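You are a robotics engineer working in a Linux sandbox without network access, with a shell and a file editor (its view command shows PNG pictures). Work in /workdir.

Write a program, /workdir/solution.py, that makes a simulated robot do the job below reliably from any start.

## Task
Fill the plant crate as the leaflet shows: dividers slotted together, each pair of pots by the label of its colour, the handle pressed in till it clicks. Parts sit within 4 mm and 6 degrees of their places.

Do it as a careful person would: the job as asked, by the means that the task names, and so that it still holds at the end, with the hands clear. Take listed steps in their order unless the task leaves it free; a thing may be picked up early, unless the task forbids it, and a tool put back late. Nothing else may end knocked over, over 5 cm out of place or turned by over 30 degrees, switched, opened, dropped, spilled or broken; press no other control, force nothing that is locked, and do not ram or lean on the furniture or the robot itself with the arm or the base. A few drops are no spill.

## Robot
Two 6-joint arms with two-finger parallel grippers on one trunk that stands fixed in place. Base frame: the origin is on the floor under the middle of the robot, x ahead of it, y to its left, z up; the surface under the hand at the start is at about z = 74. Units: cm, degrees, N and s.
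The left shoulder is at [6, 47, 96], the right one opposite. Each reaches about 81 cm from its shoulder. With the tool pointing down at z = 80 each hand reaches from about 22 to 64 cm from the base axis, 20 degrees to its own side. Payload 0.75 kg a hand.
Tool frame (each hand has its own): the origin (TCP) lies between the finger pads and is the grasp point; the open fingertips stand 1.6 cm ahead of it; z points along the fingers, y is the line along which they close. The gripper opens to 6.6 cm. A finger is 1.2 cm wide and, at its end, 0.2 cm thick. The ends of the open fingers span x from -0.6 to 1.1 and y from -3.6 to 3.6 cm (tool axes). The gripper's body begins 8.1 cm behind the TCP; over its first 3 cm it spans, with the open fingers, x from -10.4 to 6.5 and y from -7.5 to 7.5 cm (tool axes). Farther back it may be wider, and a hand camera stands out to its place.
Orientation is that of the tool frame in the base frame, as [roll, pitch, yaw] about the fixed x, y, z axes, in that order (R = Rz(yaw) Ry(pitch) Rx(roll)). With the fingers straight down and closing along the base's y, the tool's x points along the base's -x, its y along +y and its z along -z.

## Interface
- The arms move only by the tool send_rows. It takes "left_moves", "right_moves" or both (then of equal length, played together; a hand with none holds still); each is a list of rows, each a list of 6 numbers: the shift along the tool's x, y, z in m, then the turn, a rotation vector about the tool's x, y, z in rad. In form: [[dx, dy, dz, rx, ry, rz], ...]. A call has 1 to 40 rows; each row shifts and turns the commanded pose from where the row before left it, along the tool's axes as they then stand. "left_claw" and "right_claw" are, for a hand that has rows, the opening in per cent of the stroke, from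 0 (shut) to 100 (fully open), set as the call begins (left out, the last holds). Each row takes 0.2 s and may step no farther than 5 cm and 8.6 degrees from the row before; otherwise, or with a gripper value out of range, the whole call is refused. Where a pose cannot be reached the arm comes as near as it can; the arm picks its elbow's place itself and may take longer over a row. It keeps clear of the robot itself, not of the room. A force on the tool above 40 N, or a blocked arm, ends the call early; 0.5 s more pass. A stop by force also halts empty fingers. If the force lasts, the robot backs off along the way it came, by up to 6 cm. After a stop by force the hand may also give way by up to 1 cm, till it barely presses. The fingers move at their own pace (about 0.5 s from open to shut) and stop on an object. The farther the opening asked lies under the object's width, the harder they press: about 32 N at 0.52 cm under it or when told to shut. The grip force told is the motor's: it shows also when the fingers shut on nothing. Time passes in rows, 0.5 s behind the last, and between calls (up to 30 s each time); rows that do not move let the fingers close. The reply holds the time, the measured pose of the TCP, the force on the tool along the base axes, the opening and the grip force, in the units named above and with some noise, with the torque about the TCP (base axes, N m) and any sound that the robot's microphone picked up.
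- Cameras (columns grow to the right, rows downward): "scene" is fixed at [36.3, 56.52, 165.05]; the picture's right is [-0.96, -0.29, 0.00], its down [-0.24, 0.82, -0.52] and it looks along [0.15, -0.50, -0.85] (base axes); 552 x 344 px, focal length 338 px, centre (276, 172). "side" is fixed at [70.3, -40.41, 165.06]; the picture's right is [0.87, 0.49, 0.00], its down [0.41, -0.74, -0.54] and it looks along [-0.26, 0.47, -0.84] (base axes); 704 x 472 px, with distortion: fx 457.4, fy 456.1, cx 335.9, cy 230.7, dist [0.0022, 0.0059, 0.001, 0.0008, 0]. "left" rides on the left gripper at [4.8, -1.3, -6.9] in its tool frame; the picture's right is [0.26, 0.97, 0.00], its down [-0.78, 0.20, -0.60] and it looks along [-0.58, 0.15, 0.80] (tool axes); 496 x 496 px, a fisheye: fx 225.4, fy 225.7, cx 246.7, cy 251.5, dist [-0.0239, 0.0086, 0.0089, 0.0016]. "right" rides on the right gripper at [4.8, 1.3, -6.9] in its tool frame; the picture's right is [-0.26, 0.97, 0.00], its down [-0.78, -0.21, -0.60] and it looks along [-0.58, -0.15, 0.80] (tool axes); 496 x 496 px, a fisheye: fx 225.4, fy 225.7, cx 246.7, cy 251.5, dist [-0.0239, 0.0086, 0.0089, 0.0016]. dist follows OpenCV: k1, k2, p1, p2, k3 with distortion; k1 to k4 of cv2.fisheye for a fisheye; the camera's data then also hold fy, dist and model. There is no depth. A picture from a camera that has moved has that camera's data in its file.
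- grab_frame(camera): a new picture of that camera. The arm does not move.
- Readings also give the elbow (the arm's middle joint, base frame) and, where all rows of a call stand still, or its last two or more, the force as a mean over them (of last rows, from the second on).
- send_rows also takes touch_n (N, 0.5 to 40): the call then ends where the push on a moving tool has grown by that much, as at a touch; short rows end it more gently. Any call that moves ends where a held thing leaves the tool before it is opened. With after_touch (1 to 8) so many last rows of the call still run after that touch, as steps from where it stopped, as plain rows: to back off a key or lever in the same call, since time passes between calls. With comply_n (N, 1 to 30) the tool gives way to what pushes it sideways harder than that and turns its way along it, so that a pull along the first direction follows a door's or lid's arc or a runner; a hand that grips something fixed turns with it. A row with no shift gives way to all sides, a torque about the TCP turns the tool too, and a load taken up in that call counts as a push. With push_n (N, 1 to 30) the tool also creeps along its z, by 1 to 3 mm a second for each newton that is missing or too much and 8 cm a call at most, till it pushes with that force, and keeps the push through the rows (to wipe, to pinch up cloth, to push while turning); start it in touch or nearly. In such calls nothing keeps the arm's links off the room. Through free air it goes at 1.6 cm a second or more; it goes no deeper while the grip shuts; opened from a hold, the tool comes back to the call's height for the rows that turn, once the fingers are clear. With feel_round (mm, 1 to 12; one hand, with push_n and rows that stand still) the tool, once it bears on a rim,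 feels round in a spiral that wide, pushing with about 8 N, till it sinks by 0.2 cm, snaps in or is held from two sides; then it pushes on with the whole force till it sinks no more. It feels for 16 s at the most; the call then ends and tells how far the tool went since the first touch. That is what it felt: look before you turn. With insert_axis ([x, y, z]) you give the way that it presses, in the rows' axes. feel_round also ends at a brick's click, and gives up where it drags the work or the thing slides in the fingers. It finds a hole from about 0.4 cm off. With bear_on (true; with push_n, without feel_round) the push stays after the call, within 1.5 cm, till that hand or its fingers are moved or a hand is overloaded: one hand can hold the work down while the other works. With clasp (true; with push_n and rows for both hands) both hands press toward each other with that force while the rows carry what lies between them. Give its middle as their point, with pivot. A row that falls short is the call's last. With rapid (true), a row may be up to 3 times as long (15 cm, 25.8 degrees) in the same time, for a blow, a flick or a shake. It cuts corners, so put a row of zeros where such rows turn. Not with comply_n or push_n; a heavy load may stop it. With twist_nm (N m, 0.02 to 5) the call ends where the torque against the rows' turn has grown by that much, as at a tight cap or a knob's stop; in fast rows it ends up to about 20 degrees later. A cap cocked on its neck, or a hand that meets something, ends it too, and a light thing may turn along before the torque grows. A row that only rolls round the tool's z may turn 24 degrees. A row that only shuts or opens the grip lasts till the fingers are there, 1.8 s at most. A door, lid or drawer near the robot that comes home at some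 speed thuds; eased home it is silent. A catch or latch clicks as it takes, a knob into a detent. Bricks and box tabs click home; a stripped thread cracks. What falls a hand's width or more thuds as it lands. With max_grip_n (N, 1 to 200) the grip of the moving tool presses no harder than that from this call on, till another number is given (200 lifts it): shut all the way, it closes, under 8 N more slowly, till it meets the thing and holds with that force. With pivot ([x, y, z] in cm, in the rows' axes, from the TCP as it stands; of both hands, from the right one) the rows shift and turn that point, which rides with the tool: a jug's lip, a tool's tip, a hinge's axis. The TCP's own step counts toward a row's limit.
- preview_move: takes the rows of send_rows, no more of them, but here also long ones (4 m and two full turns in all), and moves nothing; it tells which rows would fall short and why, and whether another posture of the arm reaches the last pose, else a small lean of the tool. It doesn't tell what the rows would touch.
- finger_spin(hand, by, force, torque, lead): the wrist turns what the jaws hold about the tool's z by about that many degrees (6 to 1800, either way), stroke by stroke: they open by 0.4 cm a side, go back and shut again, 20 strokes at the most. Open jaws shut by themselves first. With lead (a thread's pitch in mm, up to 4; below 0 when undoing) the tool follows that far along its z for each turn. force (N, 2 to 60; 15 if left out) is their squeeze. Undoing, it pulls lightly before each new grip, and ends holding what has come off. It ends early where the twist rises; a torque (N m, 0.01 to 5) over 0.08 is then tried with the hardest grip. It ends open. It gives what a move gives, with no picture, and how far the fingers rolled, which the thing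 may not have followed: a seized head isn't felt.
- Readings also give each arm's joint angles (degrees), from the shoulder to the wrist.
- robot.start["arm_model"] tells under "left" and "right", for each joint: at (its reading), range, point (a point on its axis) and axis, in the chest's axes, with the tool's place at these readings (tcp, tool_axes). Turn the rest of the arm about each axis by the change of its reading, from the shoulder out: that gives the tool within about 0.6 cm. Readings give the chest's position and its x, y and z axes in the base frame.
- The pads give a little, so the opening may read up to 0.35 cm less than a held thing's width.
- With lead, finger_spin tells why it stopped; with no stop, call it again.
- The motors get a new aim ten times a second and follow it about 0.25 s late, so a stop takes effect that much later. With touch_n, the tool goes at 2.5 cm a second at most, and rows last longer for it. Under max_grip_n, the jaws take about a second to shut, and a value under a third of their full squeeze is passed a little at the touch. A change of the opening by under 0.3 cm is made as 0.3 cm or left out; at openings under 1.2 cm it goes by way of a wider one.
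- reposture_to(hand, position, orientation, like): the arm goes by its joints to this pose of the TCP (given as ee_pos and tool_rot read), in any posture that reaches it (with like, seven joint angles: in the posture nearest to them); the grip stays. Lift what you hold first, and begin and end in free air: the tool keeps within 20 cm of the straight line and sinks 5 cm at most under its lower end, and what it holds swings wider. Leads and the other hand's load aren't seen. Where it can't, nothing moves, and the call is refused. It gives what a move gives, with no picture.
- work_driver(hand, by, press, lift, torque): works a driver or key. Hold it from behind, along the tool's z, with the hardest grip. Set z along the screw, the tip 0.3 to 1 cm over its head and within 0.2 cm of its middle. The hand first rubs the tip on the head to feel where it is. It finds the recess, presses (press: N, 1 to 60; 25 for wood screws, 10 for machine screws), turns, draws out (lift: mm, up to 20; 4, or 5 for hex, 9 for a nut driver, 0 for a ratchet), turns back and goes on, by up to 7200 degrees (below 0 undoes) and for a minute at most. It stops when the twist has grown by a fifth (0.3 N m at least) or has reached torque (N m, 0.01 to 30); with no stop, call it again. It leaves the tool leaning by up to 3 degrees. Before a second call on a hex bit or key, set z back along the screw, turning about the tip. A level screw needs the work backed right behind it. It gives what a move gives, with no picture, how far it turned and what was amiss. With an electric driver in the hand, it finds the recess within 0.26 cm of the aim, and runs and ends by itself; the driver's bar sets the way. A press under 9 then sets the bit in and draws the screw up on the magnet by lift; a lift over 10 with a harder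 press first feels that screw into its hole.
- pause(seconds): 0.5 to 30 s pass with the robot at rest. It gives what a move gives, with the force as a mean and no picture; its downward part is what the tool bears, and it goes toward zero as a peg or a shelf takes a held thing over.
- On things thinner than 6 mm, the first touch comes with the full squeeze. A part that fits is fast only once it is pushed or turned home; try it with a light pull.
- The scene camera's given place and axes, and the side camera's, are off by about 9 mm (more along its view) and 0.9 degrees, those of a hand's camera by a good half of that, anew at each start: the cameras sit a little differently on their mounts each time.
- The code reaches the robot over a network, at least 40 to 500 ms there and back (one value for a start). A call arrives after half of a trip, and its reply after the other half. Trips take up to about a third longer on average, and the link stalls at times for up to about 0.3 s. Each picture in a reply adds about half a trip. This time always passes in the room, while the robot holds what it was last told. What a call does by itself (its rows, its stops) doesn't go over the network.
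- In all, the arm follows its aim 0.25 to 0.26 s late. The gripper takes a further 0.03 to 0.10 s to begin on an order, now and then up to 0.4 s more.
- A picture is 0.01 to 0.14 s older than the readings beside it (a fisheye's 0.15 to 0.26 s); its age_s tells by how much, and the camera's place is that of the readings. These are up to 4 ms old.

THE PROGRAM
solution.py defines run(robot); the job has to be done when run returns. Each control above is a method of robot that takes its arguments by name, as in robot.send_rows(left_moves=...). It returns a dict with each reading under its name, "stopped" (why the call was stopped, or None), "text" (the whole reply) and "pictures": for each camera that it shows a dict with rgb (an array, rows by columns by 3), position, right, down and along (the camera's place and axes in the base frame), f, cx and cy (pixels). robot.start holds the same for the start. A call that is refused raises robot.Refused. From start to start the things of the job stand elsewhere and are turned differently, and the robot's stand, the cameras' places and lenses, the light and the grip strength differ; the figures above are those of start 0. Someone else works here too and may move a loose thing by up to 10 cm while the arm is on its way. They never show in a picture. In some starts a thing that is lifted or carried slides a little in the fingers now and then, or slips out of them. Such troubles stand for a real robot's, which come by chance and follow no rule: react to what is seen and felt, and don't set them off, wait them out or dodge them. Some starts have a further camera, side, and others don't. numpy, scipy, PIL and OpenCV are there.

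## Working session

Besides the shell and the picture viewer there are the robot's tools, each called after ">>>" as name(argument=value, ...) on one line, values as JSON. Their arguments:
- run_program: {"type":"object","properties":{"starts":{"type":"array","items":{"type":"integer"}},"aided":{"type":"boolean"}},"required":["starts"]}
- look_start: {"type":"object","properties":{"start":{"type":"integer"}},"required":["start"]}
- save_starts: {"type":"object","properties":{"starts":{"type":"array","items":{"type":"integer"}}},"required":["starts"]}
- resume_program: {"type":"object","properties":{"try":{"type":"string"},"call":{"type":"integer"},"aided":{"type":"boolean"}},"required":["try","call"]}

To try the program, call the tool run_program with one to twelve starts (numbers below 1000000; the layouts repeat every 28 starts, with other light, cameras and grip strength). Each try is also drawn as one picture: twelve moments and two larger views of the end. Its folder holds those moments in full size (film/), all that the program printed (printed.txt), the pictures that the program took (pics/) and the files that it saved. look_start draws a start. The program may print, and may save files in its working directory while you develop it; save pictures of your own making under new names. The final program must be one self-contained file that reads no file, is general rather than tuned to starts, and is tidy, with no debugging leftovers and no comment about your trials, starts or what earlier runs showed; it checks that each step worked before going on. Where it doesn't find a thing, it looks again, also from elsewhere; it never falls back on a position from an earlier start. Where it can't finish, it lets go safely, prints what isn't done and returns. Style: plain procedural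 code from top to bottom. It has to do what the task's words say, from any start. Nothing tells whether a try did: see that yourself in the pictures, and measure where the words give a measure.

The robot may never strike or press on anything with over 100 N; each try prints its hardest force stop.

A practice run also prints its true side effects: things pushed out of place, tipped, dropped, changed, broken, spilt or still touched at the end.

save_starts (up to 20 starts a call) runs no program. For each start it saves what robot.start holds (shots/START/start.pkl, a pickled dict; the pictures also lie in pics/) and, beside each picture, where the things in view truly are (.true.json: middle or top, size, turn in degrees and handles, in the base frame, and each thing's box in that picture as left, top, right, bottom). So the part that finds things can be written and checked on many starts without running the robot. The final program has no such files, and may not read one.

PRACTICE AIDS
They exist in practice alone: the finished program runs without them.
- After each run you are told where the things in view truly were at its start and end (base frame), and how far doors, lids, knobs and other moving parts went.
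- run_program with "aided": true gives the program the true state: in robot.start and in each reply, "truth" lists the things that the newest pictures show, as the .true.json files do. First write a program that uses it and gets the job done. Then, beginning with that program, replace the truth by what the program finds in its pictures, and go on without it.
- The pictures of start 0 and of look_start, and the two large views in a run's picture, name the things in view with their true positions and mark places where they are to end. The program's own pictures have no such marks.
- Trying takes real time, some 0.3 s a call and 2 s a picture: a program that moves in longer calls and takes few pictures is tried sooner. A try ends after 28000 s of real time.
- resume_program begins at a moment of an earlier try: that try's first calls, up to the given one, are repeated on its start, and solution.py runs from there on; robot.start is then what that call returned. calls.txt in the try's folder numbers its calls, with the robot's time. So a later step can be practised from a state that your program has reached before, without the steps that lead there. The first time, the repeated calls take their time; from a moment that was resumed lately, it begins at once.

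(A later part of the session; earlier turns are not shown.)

```bash
cd /workdir && cat src/e_arm.py src/h_track.py
```

```text
# ---------------------------------------------------------------- arms
# A hand has three poses: as commanded, as read from its motors, and as it truly is.
# The command lies off the reading by the arm's sag, and on the move also by each joint's friction.
# The truth lies off the reading by a bias (joint offsets and a small rest), learnt from pictures.

JOINTS = [0, 1, 3, 4, 5, 6]
DOWN = np.diag([-1.0, 1.0, -1.0])
STROKE = 6.6
WRIST = 20.0
REACH = 59.2
FOLDED = 25.0
SHOULDER = 1
WRIST_BEND = 4
SPARE_RANGE = (0, 0, 0, 9, 0, 9)
LEVERS = np.array([55.0, 55.0, 30.0, 15.0, 20.0, 7.0])
STIFFNESS = np.array([2e4, 2e4, 2e4, 7e3, 7e3, 2e3])
# For each joint: a fixed part, and a part for each cm of the level distance to the hand's weight.
SAG = np.radians([[0, 0.35, -0.4, 0, 0, 0], [0, -0.0326, 0, -0.055, -0.026, 0]])
FRICTION = np.radians([[0.19, 0.26, 0.47, 0.2, 0.27, 0.2], [0, 0.0188, 0, 0, 0, 0]])


class Trouble(Exception):
    """A step of the job that could not be done."""


def forward(hand, joints):
    """Tool pose at these joint angles (rad), and how each joint moves the tool."""
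    T, axes, points = np.eye(4), [], []
    for axis, point, angle in zip(hand.axes, hand.points, joints - hand.zero):
        axes.append(T[:3, :3] @ axis)
        points.append(carry(T, point))
        R = cv2.Rodrigues(axis * angle)[0]
        T = T @ pose(point - R @ point, R)
    T = T @ hand.tool_at_zero
    return T, np.c_[np.cross(axes, T[:3, 3] - points), axes].T


def joints_for(hand, T, joints):
    scale = np.repeat([1 / WRIST, 1], 3)
    for _ in range(30):
        now, J = forward(hand, joints)
        J = J * scale[:, None]
        step = np.linalg.solve(J.T @ J + 1e-4 * np.eye(6), J.T @ (scale * step_between(now, T)))
        joints = joints + step * min(1, 0.3 / (np.abs(step).max() + 1e-12))
        joints = np.clip(joints, *hand.limits.T)
        if np.abs(step).max() < 1e-5:
            break
    return joints


def stretch(hand, T):
    """Distance from shoulder to wrist for tool poses; a low wrist counts more, as the shoulder's range ends."""
    arm = T[..., :3, 3] - WRIST * T[..., :3, 2] - hand.points[SHOULDER]
    return np.linalg.norm(arm, axis=-1) + 0.25 * np.maximum(0, -arm[..., 2])


def overreach(hand, T, spare=0.0):
    """By how much tool poses lie beyond the arm's reach, less what is to be spare; too near counts a little."""
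    return np.maximum(stretch(hand, T) + spare - REACH, 0.15 * (FOLDED - stretch(hand, T))).clip(0)


def reachable(hand, T, most=REACH + 0.5, least=FOLDED):
    """T, shifted toward the shoulder or away from it as far as need be."""
    T, inward = T.copy(), unit(hand.points[SHOULDER, :2] - T[:2, 3])
    for _ in range(8):
        T[:2, 3] += inward * (stretch(hand, T) - np.clip(stretch(hand, T), least, most))
    return T


def attainable(hand, T):
    """Whether the joints allow this pose of the tool, with the elbow and the wrist both bent."""
    if overreach(hand, T) > 0.5:
        return False
    joints = joints_for(hand, T, hand.zero)
    return joints[WRIST_BEND] > 0.3 and np.abs(step_between(forward(hand, joints)[0], T)).max() < 0.02


def command_for(hand, aim, joints, strain=0.0):
    """The command that keeps the tool at the aim, against this share (-1 to 1) of each joint's friction."""
    T, J = forward(hand, joints)
    levers = np.cross(J[3:].T, 10 * T[:3, 2])[:, 2] - J[2]
    fixed, loaded = SAG + strain * FRICTION
    return nudge(aim, step_between(T, forward(hand, joints + fixed + loaded * levers + hand.trim)[0]))


def pushing(hand, T, force, point=(0, 0, 0)):
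    """Where to send the soft arm so that its tool, held up at T, pushes with this force at this point of its own."""
    now, J = forward(hand, hand.joints)
    torque = J.T @ np.r_[force, np.cross(T[:3, :3] @ point, force)]
    return nudge(T, step_between(now, forward(hand, hand.joints + torque / STIFFNESS)[0]))


def take_readings(hand, reply):
    hand.read = pose(reply[hand.name + "_ee_pos"], turn(*reply[hand.name + "_tool_rot"]))
    hand.joints = np.radians(reply[hand.name + "_joint angles"])[JOINTS]
    hand.gap = reply[hand.name + "_finger_gap"]


def make_hand(robot, name):
    model = robot.start["arm_model"][name]
    chest = np.array(robot.start["chest position"])
    hand = SimpleNamespace(robot=robot, name=name, holds=None, lost=None, heard="", adrift=0)
    hand.axes = unit(np.array(model["axis"])[JOINTS])
    hand.points = np.array(model["point"])[JOINTS] + chest
    hand.zero = np.radians(model["at"])[JOINTS]
    hand.limits = np.radians(np.array(model["range"])[JOINTS] + np.outer(SPARE_RANGE, (1, -1)))
    hand.tool_at_zero = pose(model["tcp"] + chest, Rotation.from_matrix(np.transpose(model["tool_axes"])).as_matrix())
    take_readings(hand, robot.start)
    hand.trim, hand.bias = np.zeros(6), np.zeros(12)
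    hand.aim, hand.command = hand.read, command_for(hand, hand.read, hand.joints)
    hand.bias_doubt = np.diag(np.r_[np.radians([0.7, 0.7, 1.2, 2, 2.5, 4]), [0.2] * 3, np.radians([0.4] * 3)] ** 2)
    hand.mount = hand.given_mount = inverse(hand.read) @ camera_pose(robot.start["pictures"][name])
    return hand


def bias_map(hand, joints):
    return np.c_[forward(hand, joints)[1], np.eye(6)]


def true_pose(hand):
    return nudge(hand.read, bias_map(hand, hand.joints) @ hand.bias)


def reading_for(hand, T, joints):
    """What the motors read when the tool truly is at T."""
    read = T
    for _ in range(2):
        joints = joints_for(hand, read, joints)
        read = nudge(T, -bias_map(hand, joints) @ hand.bias)
    return read


def learn_bias(hand, seen):
    """Takes in that a picture showed the tool at this pose."""
    H, doubt = bias_map(hand, hand.joints), hand.bias_doubt
    doubt[6:, 6:] += np.diag(np.r_[[0.1] * 3, np.radians([0.25] * 3)] ** 2)
    gain = doubt @ H.T @ np.linalg.inv(H @ doubt @ H.T + np.diag(np.r_[[0.005] * 3, [2e-4] * 3] ** 2))
    hand.bias = hand.bias + gain @ (step_between(hand.read, seen) - H @ hand.bias)
    hand.bias_doubt = doubt - gain @ H @ doubt


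def send(hand, commands, gap=None, **options):
    """Leads the command through these poses, a row for each where the step allows it."""
    rows, at = [], hand.command
    for T in commands:
        step = step_between(at, T)
        count = int(max(1, np.ceil(np.linalg.norm(step[:3]) / 4.8), np.ceil(np.linalg.norm(step[3:]) / 0.14)))
        for _ in range(count):
            rows.append((np.r_[step[:3] @ at[:3, :3] / 100, step[3:] @ at[:3, :3]] / count).tolist())
            at = nudge(at, step / count)
    if gap is not None:
        options[hand.name + "_claw"] = float(np.clip(100 * gap / STROKE, 0, 100))
    for first in range(0, len(rows), 40):
        reply = hand.robot.send_rows(**{hand.name + "_moves": rows[first:first + 40]}, **options)
        take_readings(hand, reply)
        hand.command = at
        hand.heard += str(reply.get("heard", ""))
        reply["short"] = reply["stopped"] or any("out of reach" in key for key in reply)
        if reply["short"]:
            hand.aim, hand.command, hand.adrift = hand.read, command_for(hand, hand.read, hand.joints), 2
            break
    if hand.holds and (hand.gap < 0.5 * hand.held_gap or "left the tool" in str(reply["stopped"])):
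        hand.lost, hand.holds = hand.holds, None
        raise Trouble(f"the {hand.lost} slipped out of the fingers")
    return reply


def paces(length, pace, easing):
    """The shares of a way that its rows end at; when easing, the last ones get shorter."""
    left = [0.0]
    while left[-1] < length or len(left) < 2:
        left.append(left[-1] + (min(pace, 0.3 + left[-1]) if easing else pace))
    return 1 - np.array(left[-2::-1]) / left[-1]


def stroke(hand, stops, pace=2.5, blocked=False, **options):
    """Moves the tool through true poses, pace cm a row, with each joint's friction added on the way.
    Unless the way may be blocked, what it then falls short by is returned, and trims the sag;
    after a stop it tells instead how the robot's command lies off the one kept here."""
    aim, strain, commands = hand.aim, np.zeros(6), []
    joints = joints_for(hand, aim, hand.joints)
    for k, (T, speed) in enumerate(zip(stops, np.broadcast_to(pace, len(stops)))):
        start, step = aim, step_between(aim, reading_for(hand, reachable(hand, T, REACH + 0.7, 0), joints))
        length = max(np.linalg.norm(step[:3]), np.degrees(np.linalg.norm(step[3:])) * speed / min(7, 1 + 3 * speed))
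        for part in paces(length, speed, k == len(stops) - 1):
            aim = nudge(start, step * part)
            before, joints = joints, joints_for(hand, aim, joints)
            strain = np.clip(strain + (joints - before) * LEVERS / 0.06, -1, 1)
            commands.append(command_for(hand, aim, joints, strain))
    hand.aim = aim
    reply = send(hand, commands + commands[-1:] * 2 + [command_for(hand, aim, joints)], **options)
    if reply["stopped"] and not blocked:
        raise Trouble(f"the {hand.name} hand has met something on its way")
    if blocked or reply["short"]:
        return np.zeros(6)
    J, short = forward(hand, joints)[1], step_between(hand.read, aim)
    lag = np.linalg.lstsq(J, short, rcond=1e-3)[0] * (np.abs(strain) == 1)
    trace_stroke(hand, joints, strain, short, stops)
    if hand.adrift:
        hand.command, hand.adrift = nudge(hand.command, -J @ lag), hand.adrift - 1
    else:
        hand.trim = np.clip(hand.trim + 0.35 * np.clip(lag, -0.008, 0.008), -0.012, 0.012)
    hand.aim = hand.read
    return short


def miss(hand, T):
    """How far the tool is from T, counting a turn by what it does 10 cm away."""
    step = step_between(true_pose(hand), T)
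    return max(np.linalg.norm(step[:3]), 10 * np.linalg.norm(step[3:]))


def move(hand, stops, within=1.0, pace=2.5, **options):
    """A stroke, and further ones until the tool is that near to the last stop."""
    stroke(hand, stops, pace, **options)
    for _ in range(3):
        if miss(hand, stops[-1]) > within:
            stroke(hand, stops[-1:], np.min(pace))


def set_gap(hand, gap, **options):
    send(hand, [hand.command] * 2, gap, **options)


def facing(yaw, lean=0.0):
    """Fingers down, the camera looking along yaw, the fingertips leaning that way too."""
    return turn(0, -lean, yaw) @ DOWN


def note_grip(hand, grip):
    """Keeps a held part's pose in the tool, rid of what the flat pads rule out; only the round handle can roll."""
    rolls = hand.holds == "handle"
    off = step_between(np.eye(4), inverse(hand.grasp) @ inverse(grip)) * (1, 0, 1, rolls, 1, rolls)
    hand.grip = inverse(hand.grasp @ nudge(np.eye(4), off))


def gripped(hand, shift, angle):
    """Belief that a held part lies flat between the fingers, where it may have slid and swung."""
    axes, roll = inverse(hand.grip), 0.4
    if hand.holds == "handle":
        across = unit(axes[:3, 1] * (1, 0, 1))
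        axes, roll = pose(axes[:3, 3], np.c_[(0, 1, 0), across, np.cross((0, 1, 0), across)]), angle
    return tie(hand.name, hand.holds, inverse(hand.mount) @ hand.grip, (shift, 0.04, shift), (roll, angle, 0.4), axes)


def find_again(job, views, belief):
    """Searches these views for the thing of a belief. Returns the share of its edges that is then met."""
    name = belief[1]
    views, reach = aimed_at(views, [name]), int(np.clip(50 * belief[3][:3].max(), 8, 60))
    search(views, job.things, job.poses, [name], [belief], reach)
    return share(refine(views, job.things, job.poses, [name], [belief], (4, 2)), name)


def find_held(job, hand):
    """Finds a held part, which may have slid down in the fingers or swung. Returns the belief about it."""
    name, grip, tool = hand.holds, hand.grip, job.poses[hand.name] @ inverse(hand.mount)
    down, best = unit(-tool[2, :3] * (1, 0, 1)), (0, tool @ grip)
    slides = (0.4, 0.8) if len(job.views) > 1 or name in job.pots else ()
    for slide, spreads in [(0, (1,))] + [(slide, (1,)) for slide in slides] + [(0.3, (3, 1)), (0.3, (8, 2.5))]:
        if len(spreads) > 1 and best[0] > 0.5:
            break
        hand.grip = pose(slide * down) @ grip
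        job.poses[name] = tool @ hand.grip
        for spread in spreads:
            met = find_again(job, job.views, gripped(hand, 0.15 * spread, 1.5 * spread))
        best = max(best, (met - 0.07 * (slide > 0) - 0.01 * spreads[0], job.poses[name]), key=lambda fit: fit[0])
    job.poses[name] = best[1]
    hand.grip = grip
    if best[0] > 0.3:
        trace_slide(hand, inverse(tool) @ best[1])
        note_grip(hand, inverse(tool) @ best[1])
    return gripped(hand, 0.2, 2)


def find_scene(job, hands):
    """Fits the cameras and the crate to the last pictures; a crate that has been moved is looked for afresh.
    Returns the beliefs about them."""
    things, poses, views = job.things, job.poses, job.views
    cameras, expected = [hand.name for hand in hands], dict(poses)
    ties = [camera_stays(job, hand, 0.3, 0.9) for hand in hands] + [standing(job, "crate", 0.4, 1.5)]
    for view, belief in zip(views, ties):
        search([view], things, poses, [view[1]], [belief], 18)
    search(aimed_at(views, ["crate"]), things, poses, ["crate"], ties[-1:], 20)
    met, seen = counts(refine(views, things, poses, cameras + ["crate"], ties, (5, 3)), "crate")
    if seen > 50 and met < 0.4 * seen:
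        fitted = dict(poses)
        poses.update(expected)
        refine(aimed_at(views, ["board"]), things, poses, cameras, ties[:-1], (12, 8, 5, 3))
        if find_crate(job, views) < 0.55:
            poses.update(fitted)
        trace("   CRATE?", met, seen, step_between(expected["crate"], poses["crate"]) * DEG)
        ties[-1] = standing(job, "crate", 0.4, 1.5)
    for name, seat in job.seats.items():
        poses[name] = poses["crate"] @ seat
    return ties


def look(job, hands, loose=()):
    """Takes a picture with each of these hands, and fits to them their poses, the crate, what the hands hold
    and the loose things, each given as a belief. Returns the share of each thing's edges that was met."""
    things, poses = job.things, job.poses
    job.views = views = [(shoot(job, hand), hand.name, ["board", "crate"]) for hand in hands]
    place_riders(job)
    before = {belief[1]: poses[belief[1]] for belief in loose}
    ties = find_scene(job, hands) + list(loose)
    for belief in loose:
        find_again(job, views, belief)
    ties += [find_held(job, hand) for hand in hands if hand.holds]
    free = [belief[1] for belief in ties]
    tally = refine(aimed_at(views, ["board"] + free[len(hands):]), things, poses, free, ties, (4, 3, 2, 2))
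    met = {name: share(tally, name) for name in things}
    for hand in hands:
        tool = poses[hand.name] @ inverse(hand.mount)
        if hand.holds and met[hand.holds] > 0.35:
            trace_slide(hand, inverse(tool) @ poses[hand.holds])
            note_grip(hand, inverse(tool) @ poses[hand.holds])
        found, seen = np.sum([tally.get((hand.name, name), (0, 0)) for name in ("board", "crate")], axis=0)
        if found > max(15, 0.4 * seen):
            learn_bias(hand, tool)
    for name in before:
        if met[name] < 0.35:
            poses[name] = before[name]
        elif name in job.seats:
            job.seats[name] = inverse(poses["crate"]) @ poses[name]
    place_riders(job)
    trace_look(job, tally)
    return met


def rack_parts():
    """The parts in the rack: shape, and pose on the board."""
    parts = {"long divider": (divider_shape(10, (-3.3, 3.3), False), pose((5, RACK_Y, 0.3))),
             "handle": (handle_shape(), pose((13, RACK_Y, 0.45), turn(y=-2)))}
    for name, x in (("first short divider", -3), ("second short divider", 1)):
        parts[name] = (divider_shape(6.7, (0,), True), pose((x, RACK_Y, 0.3)))
    for k in range(3):
        parts[f"label {k + 1}"] = (label_shape(), pose((-11, RACK_Y + 7.5 * (k - 1), 0.3)))
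    return parts


def racked(job, name):
    return stays(job, name, (0.05, 0.25, 0.02), (0.3, 1.0, 0.3))


def get_ready(job, hand, along, yaw):
    """Brings a hand over the board and finds how its camera sits on it. Returns a picture."""
    shots = [(job.robot.start["pictures"][hand.name], hand.gap)]
    stroke(hand, [lookout(job, hand, along, yaw)], TRAVEL, gap=2.0)
    for _ in range(3):
        shots.append((shoot(job, hand), hand.gap))
        set_gap(hand, STROKE)
        shots.append((shoot(job, hand), hand.gap))
        met = calibrate_camera(hand, shots)
        trace(hand.name, "cal", round(met, 2))
        if met > 0.6:
            return shots[-1][0]
        shots = []
        stroke(hand, [raised(true_pose(hand), 3)], gap=4.0)
    raise Trouble(f"the {hand.name} camera doesn't make out its fingers")


def survey(job):
    """Gets to know the arms and cameras, the board with its rack, and the crate."""
    job.things["board"], job.poses["board"] = board_shape(), guess_board(job.robot.start["pictures"].values())
    for name, (form, place) in rack_parts().items():
        job.things[name], job.poses[name] = form, job.poses["board"] @ place
    left, right = job.hands
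    pictures = [get_ready(job, left, 18, -10), get_ready(job, right, -12, 15)]
    place_riders(job)
    job.views = [(pictures[0], "left", ["board", "long divider"]), (pictures[1], "right", ["board", "crate"])]
    locate_camera(job, left, job.views[0], 2, 3.5)
    find_crate(job, job.views[:1])
    locate_camera(job, right, job.views[1], 2.5, 4)
    settle_base(job)


def forget(job, name):
    for record in (job.things, job.poses, job.seats, job.pots):
        record.pop(name, None)


def add_pot(job, T, votes):
    name = next(f"pot {k}" for k in range(1, 7) if f"pot {k}" not in job.pots)
    job.things[name], job.poses[name], job.pots[name] = pot_shape(), T, votes
    trace(name, carry(inverse(job.poses["board"]), T[:3, 3]), round(T[2, 2], 2), votes.round())
    return name


def note_pots(job):
    """Adds the pots that the last pictures show and that aren't known yet, beside the crate or in its cells."""
    for T, votes in find_pots(job, job.views, 6 - len(job.pots)):
        add_pot(job, T, votes)
    for place in [job.poses["crate"] @ cell for _, cell in CELLS if "long divider" in job.seats]:
        if len(job.pots) < 6 and all(apart(place, job.poses[name]) > 3.5 for name in job.pots):
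            met, T = fit_pot(job, job.views, place, 20, 0.7)
            votes = pot_tints(job, job.views, T)[0]
            trace("  in cell?", round(met, 2), votes.round())
            if met > 0.6 and votes.max() > 20:
                job.seats[add_pot(job, T, votes)] = inverse(job.poses["crate"]) @ T


def notice_moves(job, near, within):
    """A pot that the last pictures show near this place, where none is known, is one that has been moved there."""
    loose = [name for name in job.pots if name not in job.seats and all(hand.holds != name for hand in job.hands)]
    for T, votes in find_pots(job, job.views, min(1, len(loose)), near, within):
        gone = [name for name in loose if fit_pot(job, job.views, job.poses[name], 10, 0.4)[0] < 0.55] or loose
        name = min(gone, key=lambda name: apart(T, job.poses[name]) - 30 * unit(votes) @ unit(job.pots[name]))
        trace("   moved", name, gone)
        job.poses[name] = T
        raise Trouble("a pot has been moved")


def gather_pots(job):
    """Looks over the board from one place after another till all six pots are known."""
    left, right = job.hands
    note_pots(job)
    for hand, along, yaw in ((right, -30, 0), (right, -36, -35), (right, -20, 45), (left, 16, -45), (right, -12, -20),
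                             (left, 30, 0), (right, -40, 30)):
        if len(job.pots) == 6:
            break
        make_way(job, hand)
        travel(job, hand, [lookout(job, hand, along, yaw)], gap=STROKE)
        look(job, [hand])
        note_pots(job)
    if len(job.pots) < 6:
        raise Trouble("not all six pots are to be seen")
```

```bash
cd /workdir && cat src/i_handle.py && cat dev/t_mc2.py && sed -n 1,200p dev/lib.py
```

```text
# ---------------------------------------------------------------- handling
# A grasp is the tool's pose in a part's axes.

TRAVEL = 4.0
CRUISE = 11.5
SOFT_GRIP = 10
HARD_GRIP = 200
LEANS = np.arange(-20, 46)


def fingertips_at(place, rotation):
    return pose(place, rotation) @ pose((-0.28, 0, -TIP))


def aloft(job, hand, T, height):
    """T, raised till the gripper and what it holds are that high over the board."""
    points = gripper_points(hand.gap)
    if hand.holds:
        points = np.vstack([points, carry(hand.grip, job.things[hand.holds]["corners"])])
    return reachable(hand, raised(T, max(0, job.poses["board"][2, 3] + height - carry(T, points)[:, 2].min())))


def astray(short):
    return np.linalg.norm(short[:3]) > 0.9 or np.linalg.norm(short[3:]) > 0.022


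def travel(job, hand, stops, height=CRUISE, **options):
    """Up, across and down to these stops. A wide turn of the wrist goes the way that its joints allow.
    Where the tool stays far off twice, the robot's command isn't the one kept here, which is then put right."""
    swing = joints_for(hand, aloft(job, hand, stops[0], height), hand.zero) - hand.joints
    parts = np.linspace(0, 1, 2 + int(np.abs(swing[[3, 5]]).max() / 1.2))[1:-1]
    between = [forward(hand, hand.joints + part * swing)[0] for part in parts]
    way = [aloft(job, hand, T, height) for T in (true_pose(hand), *between, stops[0])]
    if astray(stroke(hand, way + stops, [2.5] + [TRAVEL] * (len(way) - 1) + [2.0] * len(stops), **options)):
        short = stroke(hand, stops[-1:])
        trace("   ASTRAY", hand.name, short * MM, astray(short))
        hand.command = nudge(hand.command, -short * astray(short))


def make_way(job, hand, crate=None):
    """Takes the other hand to where it is out of this one's way and has the crate in view."""
    left, right = job.hands
    if hand is right:
        other, T = left, lookout(job, left, 24, -45)
    else:
        crate = job.poses["crate"] if crate is None else crate
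        other, T = right, reachable(right, crate @ pose((-9, -19, 14), facing(50, 25)), REACH)
    if miss(other, T) > 3:
        travel(job, other, [T], gap=STROKE)


@lru_cache
def leaning(grasp_at):
    return np.array([grasp_at(lean) for lean in LEANS])


def best_lean(hand, grasp_at, places, wish=0, spare=0.0):
    """The lean nearest to the wish at which a kind of grasp is within reach at all of the part's places."""
    beyond = np.max([overreach(hand, T @ leaning(grasp_at), spare) for T in places], axis=0)
    return LEANS[np.argmin(100 * beyond + np.abs(LEANS - wish))]


def clearance(job, points, but):
    """About how far these points stay from the board and from all known things but those named."""
    least = points[:, 2].min() - job.poses["board"][2, 3] + BOARD_THICKNESS / 2
    for name in set(job.things) - {"left", "right", *but}:
        local = carry(inverse(job.poses[name]), points)
        least = min([least] + [(local @ planes[:, :3].T + planes[:, 3]).max(1).min()
                               for planes, _ in job.things[name]["solids"]])
    return least


def holding_at(job, hand, place, offset=(0, 0, 0), force=(0, 0, 0), tilt=None, pivot=np.zeros(3)):
    """Where to send the tool to hold its part so far off a place in the crate, tilted about a point of the part
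    and pushing with a force there; all in that place's axes."""
    place = job.poses["crate"] @ place
    T = place @ pose(pivot + offset, tilt) @ pose(-pivot) @ inverse(hand.grip)
    return pushing(hand, T, place[:3, :3] @ force, carry(hand.grip, pivot))


def feet_of(job, hand, place, feet):
    """How far the held part's feet are from where they would be at a place in the crate, in that place's axes."""
    return carry(inverse(job.poses["crate"] @ place) @ true_pose(hand) @ hand.grip, feet) - feet


def take(job, hand, name, grasp, belief, gap, width, force, height=CRUISE, tip=np.eye(4)):
    """Finds a part near its known place and shuts the fingers on it."""
    make_way(job, hand)
    travel(job, hand, [backed(job.poses[name] @ tip @ grasp, 4.5)], height, gap=gap)
    job.seats.pop(name, None)
    for _ in range(2):
        if look(job, [hand], [belief(job, name)])[name] < 0.4:
            hand.lost = name
            raise Trouble(f"the {name} is not where it was")
        notice_moves(job, job.poses[name][:3, 3], 8)
        T = job.poses[name] @ tip @ grasp
        if np.linalg.norm(carry(inverse(T), true_pose(hand)[:3, 3])[:2]) < 1.2:
            break
        move(hand, [backed(T, 4.5)], 0.5, 1.5)
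    move(hand, [backed(T, 2.5), T], 0.3, 1.0)
    trace("   grasp miss", step_between(T, true_pose(hand)) * MM)
    if miss(hand, T) < 0.8:
        set_gap(hand, 0, max_grip_n=force)
        trace("   gap", hand.gap)
    if abs(hand.gap - width) > 0.13 + 0.05 * width:
        let_go(job, hand, gap)
        raise Trouble(f"the fingers missed the {name}")
    hand.holds, hand.held_gap, hand.grasp = name, hand.gap, grasp
    note_grip(hand, inverse(true_pose(hand)) @ job.poses[name])
    look(job, [hand])


def pull_up(hand, height):
    """Draws the held part straight up out of its slots in short strokes, and rocks it where it binds."""
    hand.aim, start, risen, stuck = hand.read, true_pose(hand) @ hand.grip, 0.0, 0
    while risen < height - 0.6:
        aim = min(height, risen + 1.7)
        stroke(hand, [raised(start, aim) @ inverse(hand.grip)], 0.7, True)
        if (true_pose(hand) @ hand.grip)[2, 3] < start[2, 3] + aim - 0.8 + 0.2 * (aim < risen + 1):
            stuck += 1
            here, hand.aim = true_pose(hand) @ hand.grip, hand.read
            trace("   BINDS", step_between(start, here) * MM)
            if stuck > 4:
                stroke(hand, [true_pose(hand)], 0.7, True)
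                raise Trouble(f"the {hand.holds} is stuck")
            here = raised(start, here[2, 3] - start[2, 3])
            rocked = [here @ pose(rotation=turn(x * stuck, y * stuck)) @ inverse(hand.grip)
                      for x, y in ((1, 0), (0, 2), (-1, 0), (0, -2), (0, 0))]
            stroke(hand, [pushing(hand, T, (0, 0, 1 + stuck), hand.grip[:3, 3]) for T in rocked], 0.4, True)
        risen = (true_pose(hand) @ hand.grip)[2, 3] - start[2, 3]


def let_go(job, hand, gap):
    """Opens the fingers and draws them back."""
    place_riders(job)
    hand.holds, hand.aim = None, hand.read
    set_gap(hand, gap)
    T = true_pose(hand)
    stroke(hand, [backed(T, 1.5), backed(T, 4.5)], [0.8, 2.0])


def seated(job, name, shift, angle):
    return tie("crate", name, job.seats[name], shift, angle)


def leave_in(job, hand, gap, eyes, shift, angle):
    """Lets go of a part in the crate and finds how it stands there."""
    name = hand.holds
    job.seats[name] = inverse(job.poses["crate"]) @ true_pose(hand) @ hand.grip
    if name in job.pots:
        job.seats[name] = pose((*job.seats[name][:2, 3], FLOOR), turn(z=heading(job.seats[name])))
    let_go(job, hand, gap)
    if look(job, eyes, [seated(job, name, shift, angle)])[name] < 0.35:
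        hand.lost = name
        raise Trouble(f"the {name} is not to be seen in the crate")


def off_seat(job, name, seat, points):
    """How far these points of a part in the crate are from their places, in the axes of its seat."""
    return carry(inverse(seat) @ job.seats[name], points) - points


def upright(job, name):
    return job.poses[name][2, 2] > 0.9


def free_spots(job, hand, name, near, goal=None):
    """Places for a pot on the board within the hand's reach, clear of the rack, of the other pots, and of the crate
    and its way to a goal; the roomy and near ones first."""
    spots = carry(job.poses["board"], level_grid(12.5, 26)[::2, ::2].reshape(-1, 3) - (0, 13, 0))
    room = from_crate(job.poses["crate"], spots) if goal is None else from_way(job, goal, spots) - 1
    for other in set(job.pots) - {name}:
        middle, size = ((0, 0, 0), 3.5) if upright(job, other) else ((0, 0, 3), 7.5)
        room = np.minimum(room, np.linalg.norm(spots - carry(job.poses[other], middle), axis=1) - size)
    far = np.linalg.norm(spots - hand.points[SHOULDER], axis=1)
    cost = np.linalg.norm(spots - near, axis=1) + 40 * np.maximum(0, 5 - room) + 3 * np.maximum(0, 42 - far)
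    return [spots[k] for k in np.argsort(cost) if room[k] > 3.5 and 36 < far[k] < 68]


def set_down(job, hand, place, gap):
    """Sets the held pot down on the board, after a look from over and beyond the place that it is still free."""
    T = place @ inverse(hand.grip)
    beyond = pose((*5 * unit((T - T @ hand.mount)[:2, 3]), 0)) @ T
    travel(job, hand, [aloft(job, hand, beyond, 7.2)], 7.2)
    look(job, [hand])
    notice_moves(job, place[:3, 3], 8)
    travel(job, hand, [raised(place, 1.5) @ inverse(hand.grip)], 7.0)
    look(job, [hand])
    stroke(hand, [raised(place, -0.25) @ inverse(hand.grip)], 0.5, True)
    name = hand.holds
    let_go(job, hand, gap)
    job.poses[name] = place

from lib import *
import re,sys
from multiprocessing import Pool
cases=[]
for d in sorted(glob.glob('/workdir/runs/05[01]_*')):
    m=re.search(r'STEP 5 long divider checkpoint (\d+)',open(d+'/log.txt').read())
    if m: cases.append((os.path.basename(d).replace('start',''),m.group(1)))
def ways(job,name):
    h=hand_for(job,name); out=[]
    for height,width,gap in POT_HOLDS:
        w=way_to_right(job,h,name,height,gap)
        out.append('FAIL' if not w else ('UP' if w[1][2,2]>.9 else 'lie')+' %.1f'%room_for(job,name,job.poses[name]@w[0],gap))
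        if w: break
    return out
def one(a):
    (run,n),seed=a
    job=job_at(run,n); r=np.random.default_rng(seed); name='pot 1'
    for o in list(job.pots)[1:]: forget(job,o)
    C=job.poses['crate']; ang=np.radians(r.uniform(-125,10)); yaw=r.uniform(0,360)
    for d in np.arange(25,5,-0.05):
        T=C@pose((d*np.cos(ang),d*np.sin(ang),0))@lying(yaw)
        if from_crate(C,carry(T,pot_shape()['corners'])).min()<0.12: break
    job.poses[name]=T
    return (inverse(C)@T)[:2,3].round(1),round(yaw),ways(job,name)
if __name__=='__main__':
    for run,n in (('056_212',147),('056_246',157)):
        job=job_at(run,n); print(run,ways(job,next(k for k in job.pots if not upright(job,k))))
    with Pool(2) as P: R=P.map(one,[(cases[k%len(cases)],k) for k in range(int(sys.argv[1]))],1)
    for x in R:
        if x[2][0]=='FAIL': print(*x)
    from collections import Counter
    print(Counter(tuple(w.split()[0] for w in x[2]) for x in R))
import glob,pickle,json,os,time
for _f in sorted(glob.glob('/workdir/src/[a-y]_*.py')): exec(compile(open(_f).read(),_f,'exec'))
np.set_printoptions(precision=2,suppress=True,linewidth=200)
def load(f):
    c=json.load(open(f[:-4]+'.json')); c['rgb']=cv2.imread(f)[:,:,::-1].copy(); return c
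def cam_pose(c): return pose(c['position'],Rotation.from_matrix(np.array([c['right'],c['down'],c['along']]).T).as_matrix())
def truth(s):
    th={}
    for f in glob.glob(f'/workdir/shots/{s}/pics/*.true.json'):
        for t in json.load(open(f))['things']: th[(t['name'],tuple(t['centre']))]=t
    return list(th.values())
def start(s): return pickle.load(open(f'/workdir/shots/{s}/start.pkl','rb'))
def draw(pic,cam,things,poses,names=None,s=3):
    im=cv2.resize(pic['rgb'][:,:,::-1],None,fx=s,fy=s,interpolation=cv2.INTER_CUBIC)
    for n in names or things:
        if not len(things[n]['edges']): continue
        l=scan(pic,cam,n,things,poses,2)
        if l is None: continue
        o,t=nearest_edges(l['strength'])
        for (u,v),oo,tt in zip(l['uv'],o,t):
            cv2.circle(im,(int((u+.5)*s*16-8),int((v+.5)*s*16-8)),int(7*s),(0,255,0) if abs(oo)<.9 and tt>.3 else (0,0,255),-1,cv2.LINE_AA,4)
    return im
exec(compile(open('/workdir/dev/harness.py').read(),'harness','exec'))
print=_print
def rundir(n): return sorted(glob.glob(f'/workdir/runs/{n}*'))[-1] if '_' not in n else sorted(glob.glob(f'/workdir/runs/{n.split("_")[0]}*_start{n.split("_")[1]}'))[-1]
def job_at(run,n): return thaw(SimpleNamespace(start=None,Refused=None),f'{rundir(run)}/look_{int(n):03d}.pkl')
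```

```bash
cd /workdir && cat src/c_parts.py && cat dev/x20.py && cat dev/harness.py
```

```text
# ---------------------------------------------------------------- the kit, each part in its own axes
# Board: origin in the middle of its top. Other parts: origin in the middle of their foot.
# x runs across a part, y along it, z up.

BOARD_TOP = 75.2
BOARD_THICKNESS = 1.2
BOARD_BLUE = (120, 145, 175)
RACK_Y = 28.5
RIM = 3.25
FLOOR = 0.6
POT_RIM = 4.43
POT_HEIGHT = 6.1
POT_RADIUS = 2.25
HANDLE_BAR = 12.6
HANDLE_LEG = 11.92
SOCKET_TOP = 3.85
TIP = 1.664
ROWS = {"purple": 6.6, "green": 0.0, "yellow": -6.6}
CELLS = [(colour, pose((x, y, FLOOR))) for colour, y in ROWS.items() for x in (3.3, -3.3)]


def board_shape():
    edges, solids = [rectangle(-16, 16, -43, 43, 0, BLUE, spacing=1.5)], []
    blocks = [(-12, -10, 0, 10.5, 2.2)]
    blocks += [(-4.5, 6.5, y, 0.5, 1.3) for y in (-5, 5)] + [(11.8, 14.2, y, 1.2, 3.05) for y in (-11.9, 11.9)]
    for x0, x1, y, half, top in blocks:
        span = (x0, x1, RACK_Y + y - half, RACK_Y + y + half)
        edges += [rectangle(*span, top, BRIGHT), uprights(*span, 0.3, top)]
        solids.append(box(*span, 0, top))
    return shape(edges, solids)


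def crate_shape():
    x, y, groove, deep = 6.41, 9.72, 0.26, 0.4
    half = [(-x, -y)]
    for at in (-3.3, 3.3):
        half += [(-x, at - groove), (-x - deep, at - groove), (-x - deep, at + groove), (-x, at + groove)]
    half += [(-x, y), (-groove, y), (-groove, y + deep), (groove, y + deep), (groove, y)]
    edges = [rectangle(-7.52, 7.52, -10.83, 10.83, RIM, BRIGHT, spacing=0.5),
             outline([(s * a, s * b, RIM) for s in (1, -1) for a, b in half], (0, 0, 1), BRIGHT, spacing=0.5)]
    edges += [rectangle(6.78, 7.16, at - 0.54, at + 0.54, RIM, DARK) for at in ROWS.values()]
    solids = []
    for s in (1, -1):
        socket = (-1.4, 1.4, *sorted((s * 10.84, s * 13.03)))
        edges += [rectangle(*socket, SOCKET_TOP, BRIGHT), circle(0, s * HANDLE_LEG, SOCKET_TOP, 0.36, DARK, 10)]
        solids += [box(*socket, 0, SOCKET_TOP), box(s * x, s * 7.52, -10.83, 10.83, 0, RIM),
                   box(-7.52, 7.52, s * y, s * 10.83, 0, RIM)]
    return shape(edges, solids)


def plate(corners, thickness, pieces, colour):
    """A flat part from its outline in y and z; pieces are the boxes (y0, y1, z0, z1) that fill it."""
    edges = [outline([(x, y, z) for y, z in corners], (1, 0, 0), colour, spacing=0.25)
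             for x in (-thickness / 2, thickness / 2)]
    edges += [line((-thickness / 2, y, z), (thickness / 2, y, z), spacing=0.1, margin=0.05) for y, z in corners]
    return shape(edges, [box(-thickness / 2, thickness / 2, *piece) for piece in pieces])


def divider_shape(half, notches, upward):
    root, mouth = 1.3, 2.6 * upward
    comb = [(at + side * 0.25, z) for at in notches for side, z in ((-1, mouth), (-1, root), (1, root), (1, mouth))]
    corners = [(-half, mouth)] + comb + [(half, mouth), (half, 2.6 - mouth), (-half, 2.6 - mouth)]
    teeth = np.reshape([-half] + [at + side * 0.25 for at in notches for side in (-1, 1)] + [half], (-1, 2))
    return plate(corners, 0.4, [(-half, half, root, 2.6 - mouth)] + [(*tooth, 0, 2.6) for tooth in teeth], ANY)


def label_shape():
    half = [(0.23, 0), (0.5, 0.55), (0.5, 6.22), (2.1, 6.22), (2.1, 8.6)]
    return plate(half + [(-y, z) for y, z in half[::-1]], 0.29, [(-0.5, 0.5, 0.55, 6.3), (-2.1, 2.1, 6.22, 8.6)], ANY)


def handle_shape():
    edges, ends, solids = [bar((0, -4.3, HANDLE_BAR), (0, 4.3, HANDLE_BAR), 0.99, RED)], [], []
    for s in (1, -1):
        bend = [(0, s * (HANDLE_LEG - 2 + 2 * np.cos(angle)), HANDLE_BAR - 2 + 2 * np.sin(angle))
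                for angle in np.linspace(0, np.pi / 2, 5)]
        wire = [(0, s * HANDLE_LEG, 0.2)] + bend + [(0, s * 4.6, HANDLE_BAR)]
        ends.append(placed(pose((0, s * 4.5, HANDLE_BAR), turn(x=90)), circle(0, 0, 0, 0.82, ANY, 12)))
        edges += [bar(a, b, 0.3, STEEL) for a, b in zip(wire, wire[1:])] + [circle(*wire[0][:2], 0.1, 0.25, STEEL, 12)]
        solids.append(hull(np.vstack([circle(*point, 0.29, ANY, 6)[:, :3] for point in wire[:2]])))
    return shape(edges + ends, solids + [hull(np.vstack(ends)[:, :3])])


@lru_cache
def pot_shape():
    ends = np.vstack([circle(0, 0, 0, 1.63, WARM, 24), circle(0, 0, POT_RIM, POT_RADIUS, WARM, 32)])
    sides = ends.copy()
    sides[:, 6:9] = np.outer(np.sign(1 - ends[:, 2]), (0, 0, 1))
    edges = [ends, sides, circle(0, 0, POT_RIM, 1.98, DARK, 32),
             bar((0, 0, 0.2), (0, 0, 3.38), (1.67, POT_RADIUS), WARM, spacing=0.3),
             bar((0, 0, 3.38), (0, 0, POT_RIM), POT_RADIUS, WARM, spacing=0.25)]
    clay, plant = ((0, 1.58), (3.4, 2.15), (POT_RIM - 0.05, 2.15)), ((POT_RIM, 1.8), (5.3, 1.9), (POT_HEIGHT, 1.0))
    return shape(edges, [hull([point for z, radius in rings for point in circle(0, 0, z, radius, ANY, 10)[:, :3]])
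                         for rings in (clay, plant)])


def finger_edges(gap):
    """The edges of the fingers that their camera sees, in the tool's axes."""
    edges = []
    for s in (1, -1):
        y = s * gap / 2
        edges += [line((0.775, y, TIP), (-0.207, y, TIP), (0, 0, -1), DARK, spacing=0.15, margin=0.15),
                  line((-0.207, y, TIP), (-2.23, y + s * 0.557, -4), (1, 0, 0), DARK, spacing=0.3, margin=0.2),
                  line((0.775, y + s * 0.2, TIP), (1.523, y + s * 1.756, -2), (0, -s, 0), DARK,
                       spacing=0.25, margin=0.2)]
    return shape(edges, [])


def gripper_shape(gap, tool):
    """Solids a little larger than the gripper, whose tool frame is at this pose."""
    slices = ((-0.35, 0.9, 0.35, 1.8), (-1.6, 1.7, 1.9, -2), (-2.4, 2.6, 4.2, -4), (-2.4, 2.6, 4.2, -8.1))
    pieces = [[(x, s * (gap / 2 + out), z) for x0, x1, thick, z in pair for x in (x0, x1) for out in (-0.05, thick)]
              for s in (1, -1) for pair in (slices[:2], slices[1:])]
    return shape([], [hull(carry(tool, points)) for points in pieces + [box(-10.4, 3, -7.5, 7.5, -14, -7.6)[1]]])



def gripper_points(gap):
    """Points all over the outside of the fingers, the camera and the front of the gripper's body."""
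    slices = ((-0.2, 0.8, 0.2, TIP), (-0.8, 1.1, 0.9, 0), (-1.5, 1.5, 1.8, -2), (-2.2, 2.4, 4, -4))
    return np.array([(x, s * (gap / 2 + thick), z) for s in (1, -1) for x0, x1, thick, z in slices for x in (x0, x1)]
                    + [(x, y, -5.5) for x in (3.5, 6.5) for y in (-3, 0, 3)]
                    + [(x, y, -8.1) for x in np.linspace(-10.4, 6.5, 7) for y in np.linspace(-7.5, 7.5, 7)])

_travel=travel
import sys
RND=np.random.default_rng(); DROPPED=set()
def travel(job,hand,stops,*a,**k):
    f=sys._getframe(1)
    if f.f_code.co_name=='plant_pot' and hand.holds and f.f_locals['index'] not in DROPPED:
        DROPPED.add(f.f_locals['index']); T=true_pose(hand); name=hand.holds
        way=unit((job.poses['crate']-T)[:3,3]*(1,1,0))
        for _ in range(30):
            ang=RND.uniform(0,6.28); P=nudge(T,np.r_[way*RND.uniform(0,10),np.radians(RND.uniform(18,42))*np.array([np.cos(ang),np.sin(ang),0])])
            P=aloft(job,hand,P,7)
            if attainable(hand,P) and from_crate(job.poses['crate'],P[:3,3])>2 and carry(inverse(job.poses['board']),P[:3,3])[0]>-11:
                stroke(hand,[aloft(job,hand,T,7),P],3); hand.holds=None; set_gap(hand,STROKE); hand.lost=name
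                print('DROP',name,carry(inverse(job.poses['board']),P[:3,3]))
                raise Trouble('test drop')
    return _travel(job,hand,stops,*a,**k)
def run(robot):
    do_steps(new_job(robot),0,13)

# ---- development harness
import pickle,time,os
np.set_printoptions(suppress=True,linewidth=220,precision=2)
DEG=np.array([1,1,1,57.3,57.3,57.3]); MM=np.array([10,10,10,57.3,57.3,57.3])
_print=print
def print(*a,**k):
    with open('log.txt','a') as f: _print(*a,**k,file=f)
class Counted:
    def __init__(s,robot,n=0): s.robot,s.n,s.start,s.Refused,s.last=robot,n,robot.start,robot.Refused,robot.start
    def __getattr__(s,k):
        f=getattr(s.robot,k)
        def g(**a):
            r=f(**a); s.n+=1; s.last=r if 'time' in r else s.last
            if r.get('truth'): s.truth=r['truth']
            if r.get('stopped'): print('  STOP',s.n,r['stopped'])
            for key in r:
                if not key.startswith(('left_','right_','chest')) and 'allow a turn' not in key and key not in ('time','text','stopped','pictures','truth','taken'): print('  KEY',s.n,key,str(r[key])[:150])
            return r
        return g
def draw(pic,cam,things,poses,names=None,s=2):
    im=cv2.resize(pic['rgb'][:,:,::-1],None,fx=s,fy=s,interpolation=cv2.INTER_CUBIC)
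    for n in names or things:
        if not len(things[n]['edges']): continue
        l=scan(pic,cam,n,things,poses,2)
        if l is None: continue
        o,t=nearest_edges(l['strength'])
        for (u,v),oo,tt in zip(l['uv'],o,t):
            cv2.circle(im,(int((u+.5)*s*16-8),int((v+.5)*s*16-8)),int(7*s),(0,255,0) if abs(oo)<.9 and tt>.3 else (0,0,255),-1,cv2.LINE_AA,4)
    return im
def frozen(job):
    hands=[SimpleNamespace(**{k:v for k,v in vars(h).items() if k!='robot'}) for h in job.hands]
    d={k:v for k,v in vars(job).items() if k not in('robot','hands','views')}
    d['views']=[({k:v for k,v in p.items() if k!='smooth'},c,n) for p,c,n in job.views]
    return dict(d,hands=hands,n=job.robot.n)
VERB=1
def trace_look(job,tally):
    if VERB: print(f'  look {job.robot.n}',' '.join(f'{c[0]}:{n.split()[0][:5]} {a}/{b}' for (c,n),(a,b) in tally.items()))
    pickle.dump(frozen(job),open(f'look_{job.robot.n:03d}.pkl','wb'))
def checkpoint(job):
    pickle.dump(frozen(job),open(f'look_{job.robot.n:03d}.pkl','wb')); print('checkpoint',job.robot.n); pot_truth(job)
def thaw(robot,path):
    d=pickle.load(open(path,'rb')); robot=Counted(robot,d.pop('n')); job=SimpleNamespace(**d,robot=robot); vars(job).setdefault("blues",{})
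    for h in job.hands: h.robot=robot; vars(h).setdefault('heard',''); vars(h).setdefault('lost',None); vars(h).setdefault('adrift',0)
    job.things.update({n:f for n,(f,_) in rack_parts().items()}); job.things.update(board=board_shape(),crate=crate_shape()); job.things.update({n:pot_shape() for n in job.pots if n in job.things})
    return job
def true_of(job,word): return [(t['centre'],t['yaw'],t['tilt']) for t in getattr(job.robot,'truth',[]) if word in t['name']]
def new_job(robot):
    robot=Counted(robot)
    return SimpleNamespace(robot=robot,hands=[make_hand(robot,n) for n in('left','right')],things={},poses={},seats={},pots={},blues={},views=[])
def report(t): _print(t); print(t)
def trace(*a,**k): print(*a,**k)
def trace_slide(hand,grip):
    d=step_between(hand.grip,grip)*MM; tcp=(inverse(grip)[:3,3]-inverse(hand.grip)[:3,3])*10
    if np.abs(tcp).max()>2.5 or np.abs(d[3:]).max()>2.5: print('   SLIDE',hand.holds,tcp,d[3:])

def pot_truth(job):
    tr=vars(job.robot).get('truth'); cr=[t for t in tr or [] if t['name']=='plant crate']
    if not cr: return
    yaw=heading(job.poses['crate']); ty=(cr[0]['yaw']+90+90)%180-90; yaw=np.clip(yaw,ty-.5,ty+.5)
    C=inverse(pose(cr[0]['centre'],turn(z=yaw))); out=[]
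    P=np.array([carry(C,t['centre'])[:2] for t in tr if 'potted' in t['name']]).reshape(-1,2)
    for n in job.pots:
        if n in job.seats and len(P):
            e=job.seats[n][:2,3]; p=P[np.argmin(np.linalg.norm(P-e,axis=1))]; c=min((c[:2,3] for _,c in CELLS),key=lambda c:np.linalg.norm(c-e))
            if np.linalg.norm(p-e)<1: out.append(f'{c} est {(e-c)*10} true {(p-c)*10}')
    if out: print('   TRUTH',' | '.join(out))
def trace_free(free,n,s):
    if free and (np.linalg.norm(s[:3])>6 or np.linalg.norm(s[3:])>.8): print('   FREE',n,s)
def run(robot):
    do_steps(new_job(robot),0)
def do_steps(job, first, last=99):
    steps=job_steps()
    for done, (what, *step) in enumerate(steps):
        if not first <= done < last:
            continue
        try:
            persist(job, *step)
            trace("STEP", done, what, end=" ")
            checkpoint(job)
        except (Trouble, job.robot.Refused) as trouble:
            report(f"Stopped, as {trouble}. Not done: {', '.join(step[0] for step in steps[done:])}.")
            break
    for hand in job.hands:
        withdraw(job, hand)
def trace_stroke(hand,joints,strain,short,stops):
    import sys
    f=sys._getframe(2); who=f.f_code.co_name+'<'+f.f_back.f_code.co_name
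    T,J=forward(hand,joints); levers=np.cross(J[3:].T,10*T[:3,2])[:,2]-J[2]
    with open('strokes.pkl','ab') as o: pickle.dump(dict(n=hand.robot.n,hand=hand.name,joints=joints,strain=strain,short=short,J=J,levers=levers,trim=hand.trim,holds=hand.holds,who=who,adrift=hand.adrift,stretch=stretch(hand,T),count=len(stops)),o)
```

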